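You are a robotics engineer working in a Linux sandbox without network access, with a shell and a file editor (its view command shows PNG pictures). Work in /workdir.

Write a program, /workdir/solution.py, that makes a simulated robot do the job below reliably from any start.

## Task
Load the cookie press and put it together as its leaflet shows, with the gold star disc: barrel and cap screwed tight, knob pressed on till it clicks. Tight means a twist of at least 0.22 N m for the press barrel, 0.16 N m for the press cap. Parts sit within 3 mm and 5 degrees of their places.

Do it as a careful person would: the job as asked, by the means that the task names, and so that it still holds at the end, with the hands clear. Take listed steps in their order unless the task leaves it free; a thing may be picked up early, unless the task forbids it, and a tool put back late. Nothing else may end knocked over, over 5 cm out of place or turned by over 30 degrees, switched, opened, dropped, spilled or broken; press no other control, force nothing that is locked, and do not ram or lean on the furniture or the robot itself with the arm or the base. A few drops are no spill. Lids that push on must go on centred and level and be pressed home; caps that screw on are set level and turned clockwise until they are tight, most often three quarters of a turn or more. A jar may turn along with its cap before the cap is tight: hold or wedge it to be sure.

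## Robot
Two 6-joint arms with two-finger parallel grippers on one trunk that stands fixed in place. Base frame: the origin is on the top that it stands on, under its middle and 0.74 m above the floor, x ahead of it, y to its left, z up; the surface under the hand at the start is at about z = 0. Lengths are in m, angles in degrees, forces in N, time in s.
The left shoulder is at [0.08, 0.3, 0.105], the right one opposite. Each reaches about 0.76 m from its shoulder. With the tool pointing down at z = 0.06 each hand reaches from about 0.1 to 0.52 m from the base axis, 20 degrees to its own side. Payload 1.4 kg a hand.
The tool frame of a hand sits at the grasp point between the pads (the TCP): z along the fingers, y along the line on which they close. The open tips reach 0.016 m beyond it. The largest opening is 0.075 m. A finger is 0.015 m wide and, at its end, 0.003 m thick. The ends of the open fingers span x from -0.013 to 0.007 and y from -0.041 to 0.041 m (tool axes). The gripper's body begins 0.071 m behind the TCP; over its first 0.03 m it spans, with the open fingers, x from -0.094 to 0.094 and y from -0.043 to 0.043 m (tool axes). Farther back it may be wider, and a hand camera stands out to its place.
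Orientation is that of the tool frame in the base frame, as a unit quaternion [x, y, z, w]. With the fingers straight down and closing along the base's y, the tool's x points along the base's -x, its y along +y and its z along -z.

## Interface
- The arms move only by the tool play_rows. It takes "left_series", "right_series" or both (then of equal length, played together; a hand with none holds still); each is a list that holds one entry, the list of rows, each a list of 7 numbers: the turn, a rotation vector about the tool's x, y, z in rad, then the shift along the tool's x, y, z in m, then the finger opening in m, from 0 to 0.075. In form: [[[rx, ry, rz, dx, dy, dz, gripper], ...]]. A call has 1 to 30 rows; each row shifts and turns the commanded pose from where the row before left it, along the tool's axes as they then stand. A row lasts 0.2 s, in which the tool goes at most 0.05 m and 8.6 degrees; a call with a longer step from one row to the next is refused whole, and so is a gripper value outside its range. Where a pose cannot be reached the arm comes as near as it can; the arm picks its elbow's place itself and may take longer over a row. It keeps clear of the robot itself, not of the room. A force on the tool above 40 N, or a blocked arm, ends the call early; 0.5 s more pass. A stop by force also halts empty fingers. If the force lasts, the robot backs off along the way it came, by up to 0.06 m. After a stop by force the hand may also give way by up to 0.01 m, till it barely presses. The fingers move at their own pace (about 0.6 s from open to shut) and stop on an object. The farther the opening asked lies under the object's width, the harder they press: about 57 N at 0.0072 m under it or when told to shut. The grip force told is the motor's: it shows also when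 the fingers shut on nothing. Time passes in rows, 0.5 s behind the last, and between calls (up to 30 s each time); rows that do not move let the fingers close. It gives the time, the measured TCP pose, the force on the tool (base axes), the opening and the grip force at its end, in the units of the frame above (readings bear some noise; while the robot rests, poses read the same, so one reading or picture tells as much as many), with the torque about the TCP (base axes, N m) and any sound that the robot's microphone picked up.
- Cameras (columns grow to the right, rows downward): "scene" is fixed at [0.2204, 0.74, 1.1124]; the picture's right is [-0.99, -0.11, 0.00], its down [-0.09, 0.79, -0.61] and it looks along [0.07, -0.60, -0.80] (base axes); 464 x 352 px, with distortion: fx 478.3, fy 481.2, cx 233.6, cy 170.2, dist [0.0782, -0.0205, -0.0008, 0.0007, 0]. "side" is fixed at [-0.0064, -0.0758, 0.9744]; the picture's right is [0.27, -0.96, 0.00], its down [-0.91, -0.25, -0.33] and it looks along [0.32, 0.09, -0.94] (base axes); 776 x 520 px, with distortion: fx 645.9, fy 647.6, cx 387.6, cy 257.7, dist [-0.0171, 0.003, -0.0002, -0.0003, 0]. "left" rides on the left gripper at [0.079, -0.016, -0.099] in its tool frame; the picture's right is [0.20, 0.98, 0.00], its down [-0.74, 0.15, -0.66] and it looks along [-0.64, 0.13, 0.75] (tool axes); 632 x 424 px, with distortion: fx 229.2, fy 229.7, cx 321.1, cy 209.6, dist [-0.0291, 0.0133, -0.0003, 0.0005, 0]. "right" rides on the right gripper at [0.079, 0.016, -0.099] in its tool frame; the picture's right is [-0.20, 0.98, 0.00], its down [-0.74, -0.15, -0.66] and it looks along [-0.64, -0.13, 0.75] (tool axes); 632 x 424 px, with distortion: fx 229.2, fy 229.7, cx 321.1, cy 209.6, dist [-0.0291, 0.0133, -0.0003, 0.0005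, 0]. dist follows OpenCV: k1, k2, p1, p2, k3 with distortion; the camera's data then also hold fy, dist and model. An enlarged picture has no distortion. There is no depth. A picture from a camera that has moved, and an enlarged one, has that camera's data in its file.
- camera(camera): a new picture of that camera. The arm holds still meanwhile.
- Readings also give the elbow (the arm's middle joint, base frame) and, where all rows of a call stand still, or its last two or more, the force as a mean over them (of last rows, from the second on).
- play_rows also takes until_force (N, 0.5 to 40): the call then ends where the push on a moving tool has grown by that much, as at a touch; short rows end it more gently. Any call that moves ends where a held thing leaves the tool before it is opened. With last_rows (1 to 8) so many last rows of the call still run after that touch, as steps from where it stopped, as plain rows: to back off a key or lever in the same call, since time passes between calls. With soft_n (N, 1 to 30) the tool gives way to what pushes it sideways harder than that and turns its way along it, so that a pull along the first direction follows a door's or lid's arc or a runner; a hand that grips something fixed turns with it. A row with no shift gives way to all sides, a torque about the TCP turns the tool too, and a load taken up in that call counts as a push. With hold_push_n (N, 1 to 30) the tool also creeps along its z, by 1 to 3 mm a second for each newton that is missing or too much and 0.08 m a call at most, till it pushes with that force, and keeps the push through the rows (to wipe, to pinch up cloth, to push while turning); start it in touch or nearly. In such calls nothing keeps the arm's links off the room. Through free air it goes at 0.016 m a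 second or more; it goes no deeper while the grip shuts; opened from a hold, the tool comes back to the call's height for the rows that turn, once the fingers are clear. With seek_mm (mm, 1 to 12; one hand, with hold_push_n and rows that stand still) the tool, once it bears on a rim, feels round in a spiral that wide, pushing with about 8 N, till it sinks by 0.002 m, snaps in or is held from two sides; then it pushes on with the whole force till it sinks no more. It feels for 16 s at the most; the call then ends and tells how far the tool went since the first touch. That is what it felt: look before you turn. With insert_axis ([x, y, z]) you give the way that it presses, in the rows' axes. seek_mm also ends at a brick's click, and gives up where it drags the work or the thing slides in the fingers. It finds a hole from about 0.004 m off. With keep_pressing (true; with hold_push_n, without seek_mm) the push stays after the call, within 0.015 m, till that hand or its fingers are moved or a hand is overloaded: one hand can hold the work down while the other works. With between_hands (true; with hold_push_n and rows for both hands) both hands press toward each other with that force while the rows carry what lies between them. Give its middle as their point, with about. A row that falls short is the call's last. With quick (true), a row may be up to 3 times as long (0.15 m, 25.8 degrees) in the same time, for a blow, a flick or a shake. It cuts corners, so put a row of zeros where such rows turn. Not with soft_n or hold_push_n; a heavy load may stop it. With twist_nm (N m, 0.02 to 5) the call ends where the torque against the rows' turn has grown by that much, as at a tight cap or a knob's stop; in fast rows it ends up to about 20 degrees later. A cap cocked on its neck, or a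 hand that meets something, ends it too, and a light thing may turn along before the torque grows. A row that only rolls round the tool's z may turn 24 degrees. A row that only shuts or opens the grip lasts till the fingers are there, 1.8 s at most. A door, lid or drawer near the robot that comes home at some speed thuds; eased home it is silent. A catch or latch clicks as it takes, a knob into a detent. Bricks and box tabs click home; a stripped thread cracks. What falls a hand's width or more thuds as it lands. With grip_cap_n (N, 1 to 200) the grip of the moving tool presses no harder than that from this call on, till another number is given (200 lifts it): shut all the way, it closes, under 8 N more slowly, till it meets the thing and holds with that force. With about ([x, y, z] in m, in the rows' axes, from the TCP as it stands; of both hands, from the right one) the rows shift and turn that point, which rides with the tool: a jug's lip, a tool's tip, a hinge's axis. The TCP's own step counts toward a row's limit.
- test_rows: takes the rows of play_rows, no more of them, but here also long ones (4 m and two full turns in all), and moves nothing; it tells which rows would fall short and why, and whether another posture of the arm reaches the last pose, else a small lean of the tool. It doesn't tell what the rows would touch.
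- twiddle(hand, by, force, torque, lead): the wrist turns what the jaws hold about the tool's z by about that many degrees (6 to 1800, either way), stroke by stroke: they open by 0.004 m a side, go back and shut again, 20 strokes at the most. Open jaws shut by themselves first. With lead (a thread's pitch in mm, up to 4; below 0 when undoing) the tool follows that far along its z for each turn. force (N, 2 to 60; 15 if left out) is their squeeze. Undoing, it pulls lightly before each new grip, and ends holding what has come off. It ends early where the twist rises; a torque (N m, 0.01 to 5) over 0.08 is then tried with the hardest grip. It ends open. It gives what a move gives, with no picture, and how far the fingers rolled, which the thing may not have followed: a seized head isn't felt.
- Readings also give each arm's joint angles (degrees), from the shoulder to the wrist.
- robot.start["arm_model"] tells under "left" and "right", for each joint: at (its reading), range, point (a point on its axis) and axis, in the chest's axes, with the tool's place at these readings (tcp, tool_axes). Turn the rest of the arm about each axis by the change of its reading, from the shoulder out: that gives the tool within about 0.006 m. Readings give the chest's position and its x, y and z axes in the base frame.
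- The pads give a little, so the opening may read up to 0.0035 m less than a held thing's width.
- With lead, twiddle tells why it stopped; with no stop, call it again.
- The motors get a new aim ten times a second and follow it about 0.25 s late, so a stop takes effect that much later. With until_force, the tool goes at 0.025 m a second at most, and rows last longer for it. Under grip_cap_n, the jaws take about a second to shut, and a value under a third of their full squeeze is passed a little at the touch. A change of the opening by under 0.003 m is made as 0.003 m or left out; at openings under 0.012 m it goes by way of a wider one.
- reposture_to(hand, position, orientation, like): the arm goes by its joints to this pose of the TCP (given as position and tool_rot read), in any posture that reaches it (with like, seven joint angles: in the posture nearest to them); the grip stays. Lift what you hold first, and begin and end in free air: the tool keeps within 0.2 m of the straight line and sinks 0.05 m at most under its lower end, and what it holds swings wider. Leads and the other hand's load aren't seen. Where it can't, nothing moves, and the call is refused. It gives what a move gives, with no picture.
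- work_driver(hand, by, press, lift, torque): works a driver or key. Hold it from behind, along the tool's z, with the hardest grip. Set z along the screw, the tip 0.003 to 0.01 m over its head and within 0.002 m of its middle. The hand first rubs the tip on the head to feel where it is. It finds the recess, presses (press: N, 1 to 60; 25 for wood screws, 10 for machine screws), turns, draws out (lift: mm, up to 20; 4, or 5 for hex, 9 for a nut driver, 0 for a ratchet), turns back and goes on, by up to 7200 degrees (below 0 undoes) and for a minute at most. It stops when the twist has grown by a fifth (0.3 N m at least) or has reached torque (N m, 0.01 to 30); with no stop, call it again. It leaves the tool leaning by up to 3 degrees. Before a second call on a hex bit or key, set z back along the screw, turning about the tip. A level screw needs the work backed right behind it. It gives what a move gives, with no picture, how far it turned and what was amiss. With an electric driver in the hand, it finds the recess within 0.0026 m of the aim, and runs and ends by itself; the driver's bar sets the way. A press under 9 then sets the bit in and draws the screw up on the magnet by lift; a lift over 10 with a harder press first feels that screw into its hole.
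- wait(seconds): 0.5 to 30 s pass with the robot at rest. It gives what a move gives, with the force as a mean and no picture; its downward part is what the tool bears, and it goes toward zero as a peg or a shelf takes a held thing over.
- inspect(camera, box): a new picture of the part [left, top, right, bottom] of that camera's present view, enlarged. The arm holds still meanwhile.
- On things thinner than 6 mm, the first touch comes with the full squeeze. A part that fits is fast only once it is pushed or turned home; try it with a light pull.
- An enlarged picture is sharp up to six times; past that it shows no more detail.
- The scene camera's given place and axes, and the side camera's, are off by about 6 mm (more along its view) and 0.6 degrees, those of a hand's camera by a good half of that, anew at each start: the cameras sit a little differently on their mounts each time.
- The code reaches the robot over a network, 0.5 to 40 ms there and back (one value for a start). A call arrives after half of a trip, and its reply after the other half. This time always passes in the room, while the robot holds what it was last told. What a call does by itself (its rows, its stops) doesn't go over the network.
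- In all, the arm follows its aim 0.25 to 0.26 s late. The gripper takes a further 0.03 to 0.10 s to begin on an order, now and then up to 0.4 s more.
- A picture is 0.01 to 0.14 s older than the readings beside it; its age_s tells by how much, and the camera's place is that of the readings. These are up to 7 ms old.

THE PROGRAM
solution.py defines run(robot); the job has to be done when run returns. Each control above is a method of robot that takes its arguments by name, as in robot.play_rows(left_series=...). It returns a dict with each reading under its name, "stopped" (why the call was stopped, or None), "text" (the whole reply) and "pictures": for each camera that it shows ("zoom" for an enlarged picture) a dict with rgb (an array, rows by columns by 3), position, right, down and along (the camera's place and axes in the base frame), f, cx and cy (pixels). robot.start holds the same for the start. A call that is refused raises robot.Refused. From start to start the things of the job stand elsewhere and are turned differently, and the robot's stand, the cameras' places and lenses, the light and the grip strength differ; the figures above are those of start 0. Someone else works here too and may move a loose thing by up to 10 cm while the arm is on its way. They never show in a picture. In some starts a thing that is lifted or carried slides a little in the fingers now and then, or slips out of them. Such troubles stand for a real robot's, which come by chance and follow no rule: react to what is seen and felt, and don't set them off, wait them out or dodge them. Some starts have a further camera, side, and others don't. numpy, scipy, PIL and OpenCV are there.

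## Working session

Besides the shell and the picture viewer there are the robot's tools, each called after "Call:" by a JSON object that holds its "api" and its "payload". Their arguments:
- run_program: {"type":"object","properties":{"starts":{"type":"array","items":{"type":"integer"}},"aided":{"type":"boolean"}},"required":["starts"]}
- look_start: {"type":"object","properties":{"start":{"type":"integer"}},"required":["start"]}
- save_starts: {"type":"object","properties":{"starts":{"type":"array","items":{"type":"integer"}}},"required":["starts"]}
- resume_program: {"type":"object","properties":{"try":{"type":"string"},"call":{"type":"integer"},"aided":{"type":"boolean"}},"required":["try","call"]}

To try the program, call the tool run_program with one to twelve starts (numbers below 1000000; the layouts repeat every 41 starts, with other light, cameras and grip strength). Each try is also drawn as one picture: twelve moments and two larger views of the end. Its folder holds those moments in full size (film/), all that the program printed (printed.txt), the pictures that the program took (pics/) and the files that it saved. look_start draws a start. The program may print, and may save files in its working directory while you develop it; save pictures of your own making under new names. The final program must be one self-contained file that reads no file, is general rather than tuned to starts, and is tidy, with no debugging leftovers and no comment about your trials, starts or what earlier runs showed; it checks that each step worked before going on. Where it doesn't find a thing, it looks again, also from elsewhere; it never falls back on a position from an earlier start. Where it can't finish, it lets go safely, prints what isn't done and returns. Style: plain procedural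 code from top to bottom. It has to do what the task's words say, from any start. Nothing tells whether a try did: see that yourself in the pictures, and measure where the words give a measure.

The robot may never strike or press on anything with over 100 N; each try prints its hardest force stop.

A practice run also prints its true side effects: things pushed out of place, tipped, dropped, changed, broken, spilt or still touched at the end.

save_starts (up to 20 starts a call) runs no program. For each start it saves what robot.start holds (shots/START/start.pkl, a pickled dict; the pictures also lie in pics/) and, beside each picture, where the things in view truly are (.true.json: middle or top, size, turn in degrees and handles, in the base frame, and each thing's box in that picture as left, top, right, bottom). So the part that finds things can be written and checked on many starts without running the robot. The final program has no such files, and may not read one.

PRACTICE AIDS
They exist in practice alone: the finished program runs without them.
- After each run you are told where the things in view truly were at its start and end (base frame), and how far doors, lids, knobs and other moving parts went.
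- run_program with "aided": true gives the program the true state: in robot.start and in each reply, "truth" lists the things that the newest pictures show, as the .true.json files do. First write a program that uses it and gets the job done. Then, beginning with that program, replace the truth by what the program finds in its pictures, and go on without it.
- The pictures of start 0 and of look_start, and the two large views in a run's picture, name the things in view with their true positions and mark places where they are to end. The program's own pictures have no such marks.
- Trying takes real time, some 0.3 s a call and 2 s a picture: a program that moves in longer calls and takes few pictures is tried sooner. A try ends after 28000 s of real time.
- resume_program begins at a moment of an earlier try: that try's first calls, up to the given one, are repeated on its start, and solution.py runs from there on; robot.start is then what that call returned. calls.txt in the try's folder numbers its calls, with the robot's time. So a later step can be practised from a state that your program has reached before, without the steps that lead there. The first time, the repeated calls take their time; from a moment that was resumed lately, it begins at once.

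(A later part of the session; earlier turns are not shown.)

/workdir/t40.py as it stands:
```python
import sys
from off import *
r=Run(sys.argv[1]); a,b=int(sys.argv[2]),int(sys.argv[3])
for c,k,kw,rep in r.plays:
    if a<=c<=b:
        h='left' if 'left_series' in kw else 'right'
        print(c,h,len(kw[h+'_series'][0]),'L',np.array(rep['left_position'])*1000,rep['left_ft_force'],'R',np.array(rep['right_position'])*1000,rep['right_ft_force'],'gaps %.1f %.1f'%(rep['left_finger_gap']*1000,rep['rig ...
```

```bash
cd /workdir && for d in runs/042_* runs/043_* runs/044_*; do awk -v D=$(basename $d) '/== call/{t=$4} /aim/{a=$0} /lower/{ if (t=="barrel"||t=="brown"||t=="cream") print D, t, $0, "|", a}' $d/dev.txt; done | cut -c1-200
```

```text
042_start10 barrel   lower 9.3 [  0.13   0.73 -10.07] [-0.21  0.23  0.87 -0.01 -0.    0.03] |   aim 132 [-0.46 -0.36  0.86] 0.16
042_start10 brown   lower 8.0 [-0.39  0.27 -7.  ] [ 0.07  0.11  0.47 -0.06  0.02 -0.01] |   aim 132 [-0.36  0.91 -1.08] 0.32
042_start10 cream   lower 8.5 [ 0.19  0.42 -9.79] [-0.01 -0.18  0.15 -0.05 -0.07  0.03] |   aim 132 [-0.21 -0.12 -0.1 ] 0.13
042_start12 barrel   lower 9.0 [-0.04  0.9  -7.08] [-0.06 -0.34 -0.21 -0.03 -0.05  0.01] |   aim 132 [-0.2   0.49  0.07] 0.12
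042_start12 brown   lower 7.5 [ 0.29 -0.11 -5.02] [ 0.59  0.54 -1.1  -0.01 -0.06 -0.04] |   aim 132 [0.69 0.3  0.62] 0.28
042_start12 cream   lower 7.0 [ 1.04 -0.12 -9.65] [-0.2   0.22  0.83  0.   -0.01  0.01] |   aim 132 [-0.47 -0.22 -1.23] 0.79
042_start13 barrel   lower 9.3 [-0.1   0.83 -8.65] [ 0.1  -0.58 -0.47  0.01 -0.12  0.06] |   aim 132 [-0.13 -0.52 -0.15] 0.27
042_start13 brown   lower 7.8 [-0.33  0.35 -6.99] [-0.16  0.03  0.88  0.04  0.01  0.  ] |   aim 132 [0.17 0.03 0.79] 0.08
042_start13 cream   lower 8.0 [-1.21 -1.08 -6.94] [ 0.71  0.16 -0.55 -0.08  0.05 -0.07] |   aim 132 [0.66 0.19 0.1 ] 0.09
042_start14 barrel   lower 7.1 [-0.44  0.26 -5.49] [ 0.28 -0.35 -0.56 -0.09 -0.01 -0.02] |   aim 132 [-0.14  0.04 -0.54] 0.14
042_start14 brown   lower 8.3 [-0.48 -0.49 -7.05] [ 0.49  0.44 -1.05  0.03  0.01  0.01] |   aim 132 [ 0.83  0.46 -0.25] 0.17
042_start14 cream   lower 6.8 [-0.32 -0.41 -5.58] [ 0.07  0.09  0.18 -0.01 -0.02  0.  ] |   aim 132 [ 0.16  0.5  -0.03] 0.1
042_start8 barrel   lower 8.7 [ 0.28  0.06 -9.08] [-0.17 -0.14  0.29 -0.01 -0.06  0.01] |   aim 132 [ 0.55  0.29 -0.09] 0.14
042_start8 brown   lower 8.1 [ 0.2 -0.1 -8.5] [-0.18 -0.06  0.   -0.01 -0.09  0.03] |   aim 132 [-0.33  0.54  0.32] 0.19
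042_start8 cream   lower 8.5 [-0.03  1.03 -8.05] [ 0.03 -0.44 -0.57 -0.   -0.05  0.01] |   aim 132 [ 0.42 -0.49 -0.02] 0.07
042_start9 barrel   lower 10.0 [ -0.37  -0.91 -10.86] [ 0.32  0.05 -0.02  0.05 -0.02  0.02] |   aim 132 [ 0.88 -0.25  0.27] 0.39
042_start9 brown   lower 9.2 [ -0.25   0.24 -11.27] [-0.05  0.02  0.64 -0.07 -0.02 -0.01] |   aim 132 [ 0.08 -1.03 -0.08] 0.56
042_start9 cream   lower 9.6 [  0.09  -0.02 -10.02] [-0.01  0.05  0.3  -0.03  0.    0.01] |   aim 132 [-0.26  0.63  0.09] 0.22
043_start17 barrel   lower 9.2 [-0.89 -0.01 -9.43] [ 0.04  0.22  0.01  0.01 -0.02 -0.02] |   aim 132 [-0.19  0.58  0.4 ] 0.14
043_start17 brown   lower 9.5 [-0.    0.41 -9.87] [-0.03 -0.11  0.39 -0.01 -0.04 -0.01] |   aim 132 [0.36 0.72 1.21] 0.29
043_start17 cream   lower 7.9 [-0.73  0.16 -8.53] [ 0.39  0.09  0.32 -0.04  0.05 -0.07] |   aim 132 [0.85 0.19 0.35] 0.05
043_start18 barrel   lower 9.5 [ -1.36   0.25 -11.68] [ 0.07  0.28  0.65 -0.01  0.03 -0.03] |   aim 132 [0.11 0.47 0.13] 0.07
043_start18 brown   lower 8.2 [ -0.42  -0.04 -10.3 ] [ 0.07  0.    0.51 -0.05 -0.04  0.01] |   aim 132 [ 0.75 -0.68  0.16] 0.32
043_start18 cream   lower 6.9 [ 0.11 -0.48 -5.5 ] [-0.01  0.18 -0.21  0.01 -0.04 -0.06] |   aim 132 [-0.91  0.72 -2.17] 0.25
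043_start20 barrel   lower 9.6 [-0.78  0.   -7.17] [ 0.15  0.11 -0.12  0.01  0.   -0.01] |   aim 132 [-0.76  0.12  0.76] 0.27
043_start20 brown   lower 6.1 [-0.42 -0.58 -3.86] [ 0.14 -0.05 -0.39 -0.01 -0.   -0.01] |   aim 132 [-0.11  0.18 -0.04] 0.4
043_start20 cream   lower 7.2 [ 0.04 -0.   -6.58] [-0.16 -0.27  0.07 -0.04 -0.08  0.05] |   aim 132 [0.28 0.37 0.89] 0.28
043_start21 barrel   lower 8.5 [-0.31 -0.44 -7.44] [ 0.11 -0.02 -0.63 -0.06 -0.1   0.  ] |   aim 132 [-0.64  0.24  0.96] 0.22
043_start21 brown   lower 9.5 [-0.56 -0.01 -8.28] [ 0.29 -0.06 -0.13 -0.04 -0.02 -0.  ] |   aim 132 [0.34 0.34 0.26] 0.07
043_start21 cream   lower 7.0 [ 0.61 -0.22 -4.58] [ 0.02 -0.18 -0.25  0.   -0.07 -0.  ] |   aim 132 [ 0.61 -0.09  1.19] 0.13
043_start22 barrel   lower 9.0 [-0.39  0.09 -9.72] [ 0.31 -0.09  0.19 -0.08  0.   -0.05] |   aim 132 [ 0.68 -0.48  0.23] 0.3
043_start22 brown   lower 8.0 [-0.86  0.12 -8.36] [-0.06  0.02  0.4  -0.   -0.02  0.03] |   aim 132 [-0.21  0.67  0.99] 0.11
043_start22 cream   lower 8.9 [-0.73 -0.07 -6.39] [ 0.55  0.69 -0.72  0.01 -0.05 -0.03] |   aim 132 [0.26 0.28 0.25] 0.14
043_start24 barrel   lower 9.1 [ -0.59   0.21 -10.06] [ 0.08  0.16  0.58 -0.04  0.02 -0.04] |   aim 132 [-0.22  0.51  1.19] 0.13
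043_start24 brown   lower 8.1 [ 0.38  0.22 -9.  ] [-0.   -0.05  0.11 -0.04 -0.07  0.  ] |   aim 132 [ 0.07 -0.03  0.46] 0.5
043_start24 cream   lower 9.3 [ -0.75   0.48 -10.99] [-0.1  -0.    0.8  -0.04 -0.01 -0.02] |   aim 132 [0.02 0.85 0.12] 0.2
044_start25 barrel   lower 8.2 [-0.27 -0.35 -6.09] [ 0.03 -0.15 -0.19 -0.06 -0.04  0.02] |   aim 132 [ 0.15  0.66 -0.68] 0.27
044_start26 barrel   lower 7.6 [ 0.04 -0.45 -3.77] [ 0.45 -0.46 -1.18 -0.05 -0.03 -0.05] |   aim 132 [0.49 0.44 0.74] 0.23
044_start26 brown   lower 7.6 [-0.45  0.03 -8.54] [-0.04  0.07  0.66  0.   -0.04 -0.02] |   aim 132 [0.47 0.47 0.07] 0.19
044_start26 cream   lower 8.3 [-0.05  0.78 -6.15] [ 0.14 -0.6  -0.58 -0.04 -0.05  0.05] |   aim 132 [-0.28 -0.31 -0.59] 0.18
044_start27 barrel   lower 8.6 [ 0.11  0.03 -5.97] [ 0.12  0.03 -0.01 -0.06  0.01 -0.02] |   aim 132 [-0.18  0.21  0.48] 0.26
044_start27 brown   lower 8.6 [-0.43  1.03 -8.34] [ 0.34 -0.42 -0.36 -0.05  0.01 -0.03] |   aim 132 [ 0.1   0.06 -1.95] 0.42
044_start27 cream   lower 8.4 [-0.38 -1.   -4.69] [ 0.64 -0.51 -1.43 -0.06 -0.05 -0.01] |   aim 132 [ 1.03 -0.56 -1.35] 0.23
044_start28 barrel   lower 8.8 [-0.31 -0.7  -8.36] [ 0.16  0.33  0.01 -0.03 -0.05 -0.04] |   aim 132 [0.19 0.25 0.82] 0.09
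044_start28 brown   lower 8.8 [ 0.1  -0.33 -6.51] [ 0.4   0.6  -0.92 -0.02 -0.06 -0.05] |   aim 132 [0.43 0.66 0.27] 0.11
044_start28 cream   lower 7.9 [ 0.14 -0.31 -8.05] [ 0.12  0.12 -0.29  0.03 -0.11 -0.01] |   aim 132 [0.61 0.22 0.34] 0.39
044_start29 barrel   lower 8.6 [-1.39  1.25 -9.2 ] [ 0.35 -0.27  0.05  0.14  0.02  0.06] |   aim 132 [ 0.38 -0.01  0.5 ] 0.36
044_start29 brown   lower 7.1 [-0.46  0.09 -5.04] [ 0.4   0.31 -0.43  0.07 -0.02 -0.02] |   aim 132 [0.97 0.53 1.53] 0.28
044_start29 cream   lower 7.6 [ 0.62  0.1  -4.78] [ 0.16  0.09 -0.02  0.02 -0.03  0.01] |   aim 132 [-0.08  0.21  0.21] 0.11
044_start30 barrel   lower 8.7 [-0.53  0.21 -8.47] [-0.09  0.01  0.7   0.   -0.04  0.04] |   aim 132 [0.05 0.12 0.86] 0.11
044_start30 brown   lower 8.8 [ 0.23  0.28 -8.49] [ 0.33 -0.19 -0.75 -0.11 -0.03 -0.04] |   aim 132 [ 0.37  0.56 -0.42] 0.15
044_start30 cream   lower 9.2 [-0.67 -0.8  -7.53] [ 0.42  1.12 -1.48  0.11 -0.03 -0.02] |   aim 132 [0.1  0.41 0.07] 0.19
```

```bash
cd /workdir && cat src/b_sight.py
```

```text
# ---------------------------------------------------------------- the parts

# Sections through the round parts: radius, height, and whether that corner shows as an edge.
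DISC = [(0, 0, 0), (22.8, 0, 1), (22.8, 4, 1), (0, 4, 0)]
DOUGH = [(0, 0, 0), (17.6, 0, 1), (19.5, 2, 1), (19.5, 22, 1), (17.6, 24, 1), (0, 24, 0)]
SECTIONS = {
    "foot": [(36, 0, 0), (40, 0, 1), (40, 2.9, 0), (41, 2.9, 1), (41, 7, 1), (29.8, 21.5, 0),
             (29.45, 34, 1), (25.95, 34, 1), (24.6, 32.6, 1), (24.6, 20, 1), (18.9, 20, 1),
             (18.9, 15.8, 1)],
    "gold disc": DISC, "silver disc": DISC, "black disc": DISC,
    "barrel": [(20.7, 0, 1), (23.8, 0, 1), (23.8, 11.3, 1), (26.5, 11.5, 1), (26.5, 22, 1),
               (23.5, 22, 1), (23.5, 93, 0), (23.8, 93, 1), (23.8, 105, 1), (22, 105, 1),
               (20.7, 103.7, 1), (20.7, 93, 1), (23.4, 93, 0), (23.4, 11.3, 0), (20.7, 11.3, 1)],
    "brown dough": DOUGH, "cream dough": DOUGH, "pink dough": DOUGH,
    "plunger": [(0, 0, 0), (20, 0, 1), (20, 10.2, 1), (5.42, 10.2, 1), (5.42, 72, 1),
                (3.7, 72, 0), (3.7, 83, 1), (0, 83, 0)],
    "cap": [(24, 0, 1), (27.8, 0, 0), (28.45, 0.6, 1), (28.45, 15.2, 1), (27.8, 16, 1),
            (7.6, 16, 1), (6.06, 14.5, 1), (6.06, 11.6, 1), (7.6, 10, 1), (24, 10, 0)],
    "collar": [(7.6, 0, 1), (12.3, 0, 1), (13, 0.7, 1), (13, 13.3, 1), (12.3, 14, 1),
               (7.6, 14, 1), (6.1, 12.5, 1), (6.1, 1.5, 1)],
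    "knob": [(4.1, 0, 1), (10.92, 0, 1), (10.92, 10.6, 1), (18.87, 15.4, 1), (18.87, 24.8, 1),
             (14.5, 28, 0), (8, 29.4, 0), (0, 30, 0), (0, 12, 0), (4.1, 12, 0)],
    "mouth": [(20.7, 0, 1), (23.8, 0, 1), (23.8, 12, 1), (22, 12, 1), (20.7, 10.7, 1)],
    "rod": [(0, 0, 0), (5.42, 0, 0), (5.42, 20, 1), (3.7, 20, 0), (3.7, 31, 1), (0, 31, 0)],
}
RADIUS = {name: max(r for r, z, edge in corners) for name, corners in SECTIONS.items()}
LENGTH = {name: max(z for r, z, edge in corners) for name, corners in SECTIONS.items()}

# The edges of a finger that the hand's camera sees, in the tool frame with y from the pad.
FINGER = np.array([(7.2, 21.9, -49.4), (7.4, 6.4, -12.8), (6.9, 1.9, 14.3), (6.2, -0.6, 14.6),
                   (-5.5, -0.8, 13.3), (-45.7, 1.4, -31.0)])


def alone(name):
    """A shape lists parts on one axis, each with the height at which it begins."""
    return ((name, 0.0),)


def extent(shape):
    """The lowest and the highest point of a shape on its axis, and its radius."""
    return (min(height for name, height in shape),
            max(height + LENGTH[name] for name, height in shape),
            max(RADIUS[name] for name, height in shape))


def lowest_point(name, poses):
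    corners = np.array(SECTIONS[name])
    upward = axis_of(poses)[..., 2:]
    drop = corners[:, 1] * upward - corners[:, 0] * np.sqrt(np.maximum(1 - upward ** 2, 0))
    return origin(poses)[..., 2] + drop.min(axis=-1)


@lru_cache(maxsize=50)
def solid_of(shape):
    """The inside of a shape, as a map over height and radius in quarters of a mm."""
    solid = np.zeros((1000, 200), np.uint8)
    for name, height in shape:
        corners = np.array(SECTIONS[name])[:, :2] + [0, height + 2]
        cv2.fillPoly(solid, [np.int32(corners * 64)], 1, shift=4)
    return cv2.erode(solid, np.ones((3, 3), np.uint8)) > 0


@lru_cache(maxsize=3000)
def contour(shape, out, up, step, pieces=None):
    """Points on a shape's rims and sides as seen from (out, 0, up): place, direction, visible."""
    samples = []
    for name, height in pieces or shape:
        corners = np.array(SECTIONS[name], float) + [0, height, 0]
        for (r, z, edge), (dr, dz, _) in zip(corners, np.roll(corners, -1, axis=0) - corners):
            count = max(8, int(2 * np.pi * r / step)) if edge else 0
            for turn in (np.arange(count) + 0.5) * 360 / max(count, 1):
                samples.append((r, z, turn, 0, 1, 0, 1))
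            if dz > 0.5 and r > 0:
                graze = (dz * r + dr * (up - z)) / (dz * max(out, 1e-3))
                turn = np.degrees(np.arccos(np.clip(graze, -1, 1)))
                count = max(1, int(np.hypot(dr, dz) / step))
                samples += [(r + share * dr, z + share * dz, sign * turn, dr, 0, dz, abs(graze) < 1)
                            for share in (np.arange(count) + 0.5) / count for sign in (1, -1)]
    r, z, turn, dr, around, dz, visible = np.array(samples).T
    c, s = cos(turn), sin(turn)
    points = np.c_[r * c, r * s, z]
    directions = unit(np.c_[dr * c - around * s, dr * s + around * c, dz])
    steps = np.r_[np.arange(0.7, 10, 0.7), np.arange(10, 110, 1.5)]
    rays = points[:, None] + unit([out, 0, up] - points)[:, None] * steps[:, None]
    row = np.clip(4 * rays[..., 2] + 8.5, 0, 999).astype(int)
    column = np.clip(4 * norm(rays[..., :2], axis=-1) + 0.5, 0, 199).astype(int)
    return points, directions, (visible > 0) & ~solid_of(shape)[row, column].any(axis=1)


def facing(poses, eye):
    """The same poses, rolled about their axes so that x points to the eye's side."""
    seen = origin(inv(poses) @ eye)
    return poses @ spin(Z, atan(seen[..., 1], seen[..., 0])), norm(seen[..., :2], axis=-1), seen[..., 2]


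# ---------------------------------------------------------------- pictures

WHOLE_VIEW = (0, 0, 632, 424)
FOCAL, CENTRE = 229.0, np.array([321.0, 210.0])
DIRECTIONS = 12


def eye_pose(hand):
    return tool_pose(hand) @ arms[hand]["mount"]


def project(picture, points):
    seen = apply(inv(picture["eye"]), points)
    return picture["centre"] + picture["focal"] * seen[..., :2] / np.maximum(seen[..., 2:], 1)


def pixel_values(image, pixels, outside):
    column, row = np.moveaxis(np.rint(pixels).astype(int), -1, 0)
    inside = (column >= 0) & (row >= 0) & (column < image.shape[1]) & (row < image.shape[0])
    return np.where(inside, image[row * inside, column * inside], outside)


def cover(picture, points):
    """Mark what lies behind the hull of these points as hidden."""
    hull = cv2.convexHull(np.int32(np.clip(project(picture, points), -9999, 9999)))
    cv2.fillConvexPoly(picture["open"], hull, 0)
    cv2.polylines(picture["open"], [hull], True, 0, int(picture["focal"] / 100) + 2)


def take_picture(hand, box=WHOLE_VIEW):
    shot = job["robot"].inspect(camera=hand, box=[int(side) for side in box])["pictures"]["zoom"]
    rgb = np.float32(shot["rgb"])
    picture = {"hand": hand, "rgb": rgb, "tone": np.sqrt(rgb + 8), "eye": eye_pose(hand),
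               "focal": shot["f"], "centre": np.array([shot["cx"], shot["cy"]]),
               "open": np.ones(rgb.shape[:2], np.uint8)}
    tool, half = tool_pose(hand), arms[hand]["gap"] / 2
    for side in (1, -1):
        for piece in ([*FINGER[1:5], (7.4, 0, -13), (-30, 6, -13), (-30, 0, -13)],
                      [*FINGER[:2], (7.4, 0, -13), (7, 0, -58), (-30, 6, -13), (-30, 0, -13),
                       (-94, 0, -58), (-94, 20, -58)]):
            cover(picture, apply(tool, (np.array(piece) + half * Y) * [1, side, 1]))
    cover(picture, apply(tool, np.array([(x, y, z) for x in (2, -94) for y in (-44, 44)
                                         for z in (-66, -90)])))
    return picture


def close_up(hand, point, radius):
    """An enlarged picture of a ball about this point, or None where that is out of view."""
    seen = apply(inv(eye_pose(hand)), point[None])[0]
    middle = CENTRE + FOCAL * seen[:2] / max(seen[2], 1)
    if np.any(middle < 0) or np.any(middle > WHOLE_VIEW[2:]):
        return None
    half = max(FOCAL * radius * norm(seen) / seen[2] ** 2, 32)
    return take_picture(hand, np.clip(np.r_[middle - half, middle + half], 0, WHOLE_VIEW[2:] * 2))


def edge_distances(picture):
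    """For each direction, a map of the distance to the nearest edge that runs that way."""
    if "distances" not in picture:
        tone = cv2.GaussianBlur(picture["tone"], (0, 0), 0.8 + picture["focal"] / 2000)
        slope = cv2.Sobel(tone, -1, 1, 0) + 1j * cv2.Sobel(tone, -1, 0, 1)
        slope = 100 * np.sqrt((slope ** 2).sum(axis=2))
        faint = max(40, 2.5 * np.median(abs(slope)))
        edges = cv2.Canny(np.int16(slope.real), np.int16(slope.imag), faint, 1.6 * faint,
                          L2gradient=True) > 0
        way = (np.angle(slope) / np.pi + 0.5) * DIRECTIONS
        maps = []
        for k in range(DIRECTIONS):
            along = abs((way - k + DIRECTIONS / 2) % DIRECTIONS - DIRECTIONS / 2) < 1.3
            maps.append(cv2.distanceTransform(np.uint8(~(edges & along)), cv2.DIST_L2, 3))
        picture["distances"] = np.where(picture["open"] > 0, np.minimum(maps, 999), np.nan)
    return picture["distances"]


def edge_support(picture, points, directions, width):
    """How well the picture bears out an edge at each point: 0 to 1, NaN where it is hidden."""
    maps = edge_distances(picture)
    pixels = project(picture, points)
    step = project(picture, points + 0.5 * directions) - pixels
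    way = np.rint(np.arctan2(step[..., 1], step[..., 0]) / np.pi * DIRECTIONS).astype(int)
    column, row = np.moveaxis(np.rint(pixels).astype(int), -1, 0)
    inside = (column >= 0) & (row >= 0) & (column < maps.shape[2]) & (row < maps.shape[1])
    distance = np.where(inside, maps[way % DIRECTIONS, row * inside, column * inside], np.nan)
    return 1 / (1 + (distance / width) ** 2)


def rate_poses(picture, shape, poses, width, step, pieces=None):
    """The share of a shape's contour that shows in the picture, for many poses at once."""
    low, high, radius = extent(shape)
    middle = (low + high) / 2
    poses, out, up = facing(poses, picture["eye"])
    away = 1.3 ** round(np.log(np.median(np.hypot(out, up - middle))) / np.log(1.3))
    rises, which = np.unique(4 * np.rint(atan(up - middle, out) / 4), return_inverse=True)
    ratings = np.zeros(len(poses))
    for k, rise in enumerate(rises):
        points, directions, visible = contour(shape, away * cos(rise), middle + away * sin(rise), step, pieces)
        group = poses[which == k]
        support = edge_support(picture, apply(group, points[visible]),
                               directions[visible] @ np.swapaxes(group[:, :3, :3], 1, 2), width)
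        ratings[which == k] = np.nan_to_num(support, nan=0.35).sum(axis=1) / max(visible.sum(), 1)
    return ratings


def scatter(poses, pivot, count, distance, angle):
    """Random poses about these, turned about the point at the pivot's height on their axes."""
    poses = np.repeat(poses.reshape(-1, 4, 4), count, axis=0)
    noise = job["random"].normal(size=(2, len(poses), 3))
    noise[:, ::count] = 0
    return (shift(noise[0] * distance) @ poses @ shift(pivot * Z) @ spin(noise[1] * angle)
            @ shift(-pivot * Z))


def edge_equations(picture, points, directions, pivot, width):
    """Normal equations for the shift and turn that bring these edges onto the picture's."""
    pixels = project(picture, points)
    along = unit(project(picture, points + 0.1 * directions) - pixels)
    across = np.c_[-along[:, 1], along[:, 0]]
    blur = round(max(0.9, width / 4), 1)
    if blur not in picture:
        picture[blur] = cv2.GaussianBlur(picture["tone"], (0, 0), blur)
    pace = max(0.5, blur / 2)
    reach = int((2.5 * width + 1) / pace) + 2
    offsets = pace * np.arange(-reach, reach + 1)
    tones = 0
    for aside in (-1.5 * blur, 0, 1.5 * blur):
        grid = np.float32((pixels + aside * along)[:, None] + offsets[:, None] * across[:, None])
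        tones += cv2.remap(picture[blur], grid, None, cv2.INTER_LINEAR, None, cv2.BORDER_REPLICATE)
    contrast = norm(tones[:, 2:] - tones[:, :-2], axis=2) * blur / pace / 2.4
    before, here, after = contrast[:, :-2], contrast[:, 1:-1], contrast[:, 2:]
    offsets = offsets[2:-2] + pace / 2 * (before - after) / np.minimum(before - 2 * here + after, -1e-6)
    weights = ((here > before) & (here >= after)) * here ** 2 / (here ** 2 + 0.25)
    weights = weights * np.exp(-0.5 * (offsets / width) ** 2)
    best = np.arange(len(points)), weights.argmax(axis=1)
    in_view = pixel_values(picture["open"], pixels, 0)
    weight, offset = weights[best] * in_view, offsets[best] * (weights[best] > 0)
    pull = np.stack([((project(picture, points + 0.1 * way) - pixels) * across).sum(axis=1) * 10
                     for way in (X, Y, Z)], axis=1)
    slopes = np.c_[pull, np.radians(np.cross(points - pivot, pull))]
    trust = weight / max(width, 2.0) ** 2
    return (slopes.T * trust) @ slopes, slopes.T @ (trust * offset), weight.sum(), in_view.sum()


def polish(picture, shape, pose, expected, spread, widths=(3, 2, 1.2, 1.2)):
    """Fit a shape to the picture's edges; spread tells how far it may lie from what is expected."""
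    low, high, radius = extent(shape)
    middle = (low + high) / 2
    prior = np.diag(1 / np.repeat(spread, 3) ** 2)
    for width in widths:
        pose, out, up = facing(pose, picture["eye"])
        points, directions, visible = contour(shape, float(out), float(up), min(1.5, radius / 14))
        for _ in range(3):
            pivot = origin(pose, middle)
            matrix, vector, weight, in_view = edge_equations(
                picture, apply(pose, points[visible]), directions[visible] @ pose[:3, :3].T, pivot, width)
            astray = np.r_[pivot - origin(expected, middle), turn_of(swing(axis_of(expected), axis_of(pose)))]
            roll = np.r_[0, 0, 0, axis_of(pose)]
            step = np.linalg.solve(matrix + prior + 1e3 * np.outer(roll, roll), vector - prior @ astray)
            pose = shift(pivot + step[:3]) @ spin(step[3:]) @ shift(-pivot) @ pose
    return pose, weight / max(in_view, 0.6 * visible.sum())


def fit_shape(picture, shape, guesses, spread):
    """The pose near these guesses that best explains the picture, and its rating from 0 to 1."""
    low, high, radius = extent(shape)
    middle = (low + high) / 2
    guesses = guesses.reshape(-1, 4, 4)
    scale = picture["focal"] / max(apply(inv(picture["eye"]), origin(guesses, middle))[0, 2], 30)
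    size = np.hypot(radius, high - middle)
    distance, angle = spread
    poses = scatter(guesses, middle, 1500 // len(guesses), distance, angle)
    for _ in range(7):
        slack = max(distance, np.radians(angle) * size / 2)
        ratings = rate_poses(picture, shape, poses, max(1.2, slack * scale / 4), round(size / 7))
        poses = poses[np.argsort(-ratings)[:20]]
        best = poses[[0, 4, 12]]
        distance, angle = 0.6 * distance, 0.65 * angle
        poses = scatter(poses, middle, 30, distance, angle)
    if len(guesses) == 1:
        fits = [polish(picture, shape, pose, guesses[0], spread) for pose in (*best, guesses[0])]
    else:
        fits = [polish(picture, shape, pose, pose, spread) for pose in best]
    return max(fits, key=lambda fit: fit[1])


def calibrate_mount(hand):
    """Find how the camera sits on the hand from the outlines of the fingers."""
    views = []
    for opening in (75, 30, 0):
        set_fingers(hand, opening)
        picture = take_picture(hand, (160, 130, 480, 344))
        picture["open"][:], picture["eye"] = 1, MOUNT[hand]
        points, directions = [], []
        for side in (1, -1):
            corners = (FINGER + arms[hand]["gap"] / 2 * Y) * [1, side, 1]
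            for k, count in enumerate((16, 12, 2, 4 * (opening > 60), 16 * (opening > 15))):
                run = corners[k + 1] - corners[k]
                points += [corners[k] + (share + 0.5) / count * run for share in range(count)]
                directions += [unit(run)] * count
        views.append((picture, np.array(points), np.array(directions)))
    offsets = np.zeros((1, 3))
    for spread in (5, 2.5, 1.2, 0.6):
        offsets = np.repeat(offsets, 3000 // len(offsets), axis=0)
        offsets = offsets + spread * job["random"].normal(size=offsets.shape)
        support = sum(np.nansum(edge_support(picture, points - offsets[:, None], directions, 1 + spread),
                                axis=1) for picture, points, directions in views)
        offsets = offsets[np.argsort(-support)[:20]]
    prior = np.diag(1 / np.repeat([3.5, 0.3], 3) ** 2)
    pivot, astray = origin(MOUNT[hand]), np.r_[offsets[0], 0, 0, 0]
    for width in np.repeat([4, 2, 1.2], 4):
        arms[hand]["mount"] = shift(pivot + astray[:3]) @ spin(astray[3:]) @ shift(-pivot) @ MOUNT[hand]
        matrix, vector = prior.copy(), -prior @ astray
        for picture, points, directions in views:
            picture["eye"] = arms[hand]["mount"]
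            equations = edge_equations(picture, points, directions, pivot, width)
            matrix, vector = matrix + equations[0], vector - equations[1]
        astray += np.linalg.solve(matrix, vector)
```

```bash
cd /workdir && cat ed.py; sed -n '/== call 403/,$p' runs/044_start25/dev.txt | cut -c1-170 | head -70
```

```text
import re
def sub(f,a,b,n=1):
    s=open('src/'+f).read(); assert s.count(a)>=1,(f,a); assert n==0 or s.count(a)==n,(f,a,s.count(a)); open('src/'+f,'w').write(s.replace(a,b))
def fun(f,name,new):
    """replace a whole top-level function"""
    s=open('src/'+f).read(); m=re.search(r'^def %s\(.*?(?=^\S|\Z)'%name,s,re.S|re.M) ; 
    m=re.search(r'^def %s\([^\n]*\n(?:(?:[ \t][^\n]*)?\n)*'%name,s,re.M); assert m,(f,name)
    tail=m.group(0)[len(m.group(0).rstrip('\n')):]
    open('src/'+f,'w').write(s[:m.start()]+((new.strip('\n')+tail) if new.strip() else '')+s[m.end():])
== call 403 barrel cpu 70
  plan brown dough ('left', [-23.0, -30.0, 147.0, 49.0, -12.0, -88.0], 31, 20) 3.9 0
  see brown dough 0.69 [-0.4   1.73  0.28] 0.2
  see brown dough 0.7 [-0.5  -0.66  0.11] 0.2
  [414] stopped in row 1 (left hand): the held thing left the tool; the commanded pose is now the measured one | stopped in row 1 (left hand): the held thing left the too
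  press mouth 0.73 [407.61 -49.1    0.88] [ 0.23 -0.37]
  aim 143 [ -0.41  -2.34 -10.07] 0.08
  press mouth 0.68 [408.22 -49.39   2.39] [ 0.07 -0.28]
  aim 143 [-0.07  1.06  2.  ] 0.2
  press mouth 0.68 [408.27 -49.4    2.41] [ 0.06 -0.27]
  aim 132 [-0.03  1.03 -9.  ] 0.21
  press mouth 0.69 [407.69 -48.27   1.7 ] [ 0.37 -0.59]
  aim 132 [ 0.15  0.66 -0.68] 0.27
  lower 8.2 [-0.27 -0.35 -6.09] [ 0.03 -0.15 -0.19 -0.06 -0.04  0.02]
  height brown dough [408.79 -47.18   2.61] rest 0.58 0.34 [0. 0.] part 0.53 0.36 [ 0.5 -7. ]
  askew brown dough 0.65 [409.55 -50.33 121.51] [-0.1   0.31  0.94] 0.41565585
trouble: the brown dough is not in its seat
trouble: there is no way to get at the press
  plan brown dough ('left', [-42.0, 6.0, 108.0, 5.0, 8.0, -10.0], 38, 20) 3.3 0
  see brown dough 0.62 [ 0.17  0.87 -1.27] 0.4
  see brown dough 0.65 [-0.51 -0.58  0.59] 0.1
  held brown dough 0.32 [ 7.35  0.48 14.86] [-0.83 -0.23 -0.5 ] was [10.79 -2.11 22.33] gap 34.6
  held brown dough 0.39 [-7.04 12.43 16.45] [-0.5  -0.26 -0.82] was [10.79 -2.11 22.33] gap 34.6
trouble: the brown dough is not in the fingers
  held brown dough 0.42 [ 7.54 -0.97  9.96] [-0.85 -0.09 -0.52] was [10.79 -2.11 22.33] gap 34.6
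  held brown dough 0.5 [-1.89 11.51 21.83] [-0.84 -0.09 -0.54] was [10.79 -2.11 22.33] gap 34.6
trouble: the brown dough is not in the fingers
  press mouth 0.42 [405.99 -43.92   1.38] [ 0.17 -0.38]
  height brown dough [406.92 -45.22   1.47] rest 0.53 0.32 [0. 0.] part 0.52 0.35 [ 0. -8.]
  askew brown dough 0.64 [409.18 -49.83 121.75] [-0.19  0.39  0.9 ] 0.6771873
  plan brown dough ('left', [-41.0, 6.0, 109.0, 5.0, 13.0, -4.0], 31, 20) 3.4 0
  see brown dough 0.67 [ 1.58  2.07 -0.07] 0.4
  see brown dough 0.67 [-1.6 -1.7  0.2] 0.1
  held brown dough 0.27 [11.86 -2.91 25.86] [-0.2   0.03 -0.98] was [13.08 -3.96 24.6 ] gap 34.9
  held brown dough 0.53 [-6.61  8.26 20.34] [-0.71 -0.27 -0.65] was [13.08 -3.96 24.6 ] gap 34.9
  held brown dough 0.32 [-4.63 10.11 22.16] [-0.71 -0.26 -0.66] was [-6.61  8.26 20.34] gap 34.9
  held brown dough 0.47 [-21.71  -2.72  13.21] [-0.74 -0.23 -0.64] was [-6.61  8.26 20.34] gap 34.9
trouble: the brown dough is not in the fingers
  held brown dough 0.39 [-1.58  5.84 23.25] [-0.71 -0.24 -0.66] was [-6.61  8.26 20.34] gap 34.9
  held brown dough 0.49 [-22.4    1.85  11.88] [-0.73 -0.23 -0.64] was [-6.61  8.26 20.34] gap 34.9
trouble: the brown dough is not in the fingers
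  press mouth 0.46 [409.68 -45.55   1.29] [ 0.43 -0.32]
  height brown dough [408.65 -45.65   1.75] rest 0.53 0.31 [0. 0.] part 0.44 0.28 [0.5 0.5]
  askew brown dough 0.59 [416.93 -51.09 118.54] [-0.27  0.33  0.9 ] 0.40462187
trouble: the brown dough is nowhere to be seen
trouble: the brown dough is nowhere to be seen
trouble: the brown dough is nowhere to be seen
not done: brown dough, cream dough, pink dough, plunger, cap, collar, knob
== call 612 end cpu 88
```

```bash
cd /workdir && sed -n '/== call 450/,/== call.*pink/p' runs/044_start29/dev.txt | cut -c1-170 | head -50; cat pics.py
```

```text
== call 450 cream dough cpu 75
  plan pink dough ('right', [65.0, 47.0, 68.0, 35.0, -0.0, 2.0], 38, 20) 2.8 0
  see pink dough 0.76 [0.78 4.4  2.59] 0.7
  see pink dough 0.72 [ 2.52 -0.42  0.75] 0.1
  [462] stopped in row 1 (right hand): the held thing left the tool; the commanded pose is now the measured one | stopped in row 1 (right hand): the held thing left the t
  press mouth 0.79 [331.47 -43.05   0.51] [1.19 0.  ]
  aim 143 [-0.53 -1.48 -8.45] 0.53
  press mouth 0.7 [332.53 -43.62   2.12] [1.16 0.02]
  aim 143 [ 2.12 -0.07  2.14] 0.45
  press mouth 0.73 [332.36 -44.5    0.68] [1.31 0.04]
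  aim 143 [ 0.96 -0.5  -0.44] 0.28
  press mouth 0.72 [332.37 -44.44   0.63] [1.31 0.03]
  aim 132 [  0.85  -0.46 -11.49] 0.28
  press mouth 0.69 [332.55 -44.87   0.69] [1.28 0.1 ]
  aim 132 [-0.08  0.21  0.21] 0.11
  lower 7.6 [ 0.62  0.1  -4.78] [ 0.16  0.09 -0.02  0.02 -0.03  0.01]
  height pink dough [329.43 -45.43   1.05] rest 0.50 0.33 [0. 0.] part 0.39 0.22 [ 0.5 -4.5]
  askew pink dough 0.72 [335.46 -43.12 119.89] [-0.28 -0.17  0.94] 0.75376624
trouble: the pink dough is not in its seat
trouble: there is no way to get at the press
  plan pink dough ('right', [43.0, -4.0, 113.0, 35.0, 8.0, 12.0], 24, 20) 3.3 0
  see pink dough 0.62 [ 0.4   0.26 -0.74] 0.1
  see pink dough 0.61 [ 0.96 -1.23  0.4 ] 0.4
trouble: the fingers have not closed on the pink dough
trouble: there is no way to get at the press
  plan pink dough ('left', [-54.0, 19.0, 80.0, 54.0, -1.0, 33.0], 31, 20) 3.5 0
  see pink dough 0.64 [-4.4  -2.21  1.38] 3.2
  see pink dough 0.61 [-1.12 -0.83  0.51] 0.1
  held pink dough 0.2 [14.47  1.74 21.31] [-0.62 -0.09 -0.78] was [10.6   3.54 24.17] gap 35.2
  held pink dough 0.32 [23.5  -2.19 27.42] [-0.8   0.44 -0.42] was [10.6   3.54 24.17] gap 35.2
trouble: the pink dough is not in the fingers
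  held pink dough 0.34 [21.37 -3.68 23.46] [-0.79  0.23 -0.57] was [10.6   3.54 24.17] gap 35.2
  held pink dough 0.43 [ 15.77 -15.57  26.55] [-0.79  0.22 -0.57] was [10.6   3.54 24.17] gap 35.2
trouble: the pink dough is not in the fingers
  press mouth 0.78 [328.82 -49.     0.76] [ 0.62 -0.29]
  height pink dough [328.87 -49.04   0.66] rest 0.62 0.34 [0. 0.] part 0.76 0.25 [-1.  0.]
== call 538 pink dough cpu 83
# usage: pics.py RUN firstcall lastcall -> my/m.png
import sys
from off import *
r=Run(sys.argv[1]); a,b=int(sys.argv[2]),int(sys.argv[3])
ims=[]
for i,l in enumerate(r.pics):
    if a<=l['call']<=b:
        im=cv2.imread(r.F[i]); im=cv2.resize(im,None,fx=380/max(im.shape[:2]),fy=380/max(im.shape[:2]),interpolation=cv2.INTER_AREA)
        cv2.putText(im,'%d %s'%(l['call'],l['hand']),(4,16),0,0.55,(0,0,255),2); ims.append(im)
n=len(ims); c=min(n,4); W=380
out=np.zeros((((n+c-1)//c)*W,c*W,3),np.uint8)
for k,im in enumerate(ims): out[k//c*W:k//c*W+im.shape[0],k%c*W:k%c*W+im.shape[1]]=im
cv2.imwrite('my/'+(sys.argv[4] if len(sys.argv)>4 else 'm')+'.png',out); print(n)
```

```bash
cd /workdir && python3 pics.py 044_start25 428 452 && python3 t40.py 044_start25 432 446 | cut -c1-200; python3 t40.py 044_start29 486 498 | cut -c1-200
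```

```text
5
434 left 4 L [400.  -58.8 167.5] [1.5, -1.3, 1.1] R [ 265.2 -419.   196.5] [-0.6, 0.1, 1.0] gaps 34.9 65.6  
435 left 2 L [399.1 -58.1 164.3] [1.8, -1.4, 2.4] R [ 265.2 -419.   196.5] [0.2, -0.5, -0.4] gaps 34.9 65.6  
436 left 1 L [399.2 -57.8 163.9] [-4.9, 5.8, -4.1] R [ 265.2 -419.   196.5] [0.3, -1.0, 0.5] gaps 34.9 65.6  
437 left 1 L [399.3 -57.7 164.2] [-1.0, 0.8, -0.6] R [ 265.2 -419.   196.5] [0.2, 0.5, 0.2] gaps 41.9 65.6  
438 left 2 L [399.4 -57.6 164.2] [-0.3, 1.4, -1.5] R [ 265.2 -419.   196.5] [0.2, -0.1, 0.4] gaps 41.9 65.6  
439 left 1 L [399.7 -57.6 164.4] [-0.7, 0.5, 0.0] R [ 265.2 -419.   196.5] [-0.1, 0.8, 0.0] gaps 57.0 65.6  
440 left 2 L [399.7 -57.6 164.4] [-1.0, 0.6, -0.4] R [ 265.2 -419.   196.5] [-0.8, 0.1, -0.2] gaps 57.0 65.6  
441 left 5 L [386.5 -40.9 200.5] [1.3, -2.2, 0.5] R [ 265.2 -419.   196.5] [-0.2, -0.6, -0.3] gaps 57.0 65.6  
444 left 1 L [386.8 -40.9 200.3] [-0.4, -0.3, 0.0] R [ 265.2 -419.   196.5] [-0.5, 0.1, 0.4] gaps 57.0 65.6  
445 left 2 L [386.8 -40.9 200.3] [0.1, -0.8, -0.1] R [ 265.2 -419.   196.5] [-0.1, -0.3, -0.6] gaps 57.0 65.6  
446 left 4 L [375.7 -20.1 188.6] [3.4, -2.4, 0.0] R [ 265.2 -418.9  196.5] [-0.4, -0.3, -0.6] gaps 57.0 65.6  
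487 right 4 L [264.8 419.1 196.5] [0.2, 0.1, 0.4] R [338.8 -64.7 136.5] [0.8, 0.3, 0.5] gaps 74.9 34.6  
488 right 1 L [264.8 419.1 196.5] [0.2, -0.5, -0.9] R [339.4 -64.8 134.4] [-1.6, -0.5, -0.9] gaps 74.9 34.6  
489 right 1 L [264.8 419.1 196.5] [-0.3, 0.5, -0.7] R [339.7 -64.5 133.7] [-2.5, -0.2, -2.0] gaps 74.9 42.2  
490 right 2 L [264.8 419.1 196.5] [-0.1, 0.4, 0.5] R [339.6 -64.4 133.8] [-0.1, 0.2, 0.3] gaps 74.9 42.2  
491 right 1 L [264.8 419.1 196.5] [0.1, 0.3, -0.8] R [340.  -64.2 133.9] [0.4, 1.2, 1.0] gaps 74.9 57.3  
492 right 2 L [264.8 419.1 196.5] [-0.6, 0.3, -0.1] R [340.  -64.2 133.9] [0.3, 0.7, -0.6] gaps 74.9 57.3  
493 right 5 L [264.8 419.1 196.5] [0.4, 0.1, -0.3] R [319.9 -81.9 167.2] [0.3, -0.3, -0.5] gaps 74.9 57.3  
496 right 1 L [264.8 419.1 196.5] [-0.2, 0.0, -0.6] R [319.9 -82.2 167.3] [0.7, -0.8, -0.6] gaps 74.9 57.3  
497 right 2 L [264.8 419.1 196.5] [-0.3, -0.8, -0.7] R [319.9 -82.2 167.4] [0.8, 0.0, -1.2] gaps 74.9 57.3  
498 right 2 L [264.8 419.1 196.5] [0.6, 0.6, 0.6] R [309.1 -82.1 157.3] [2.5, 1.3, 2.6] gaps 74.9 57.3  
```

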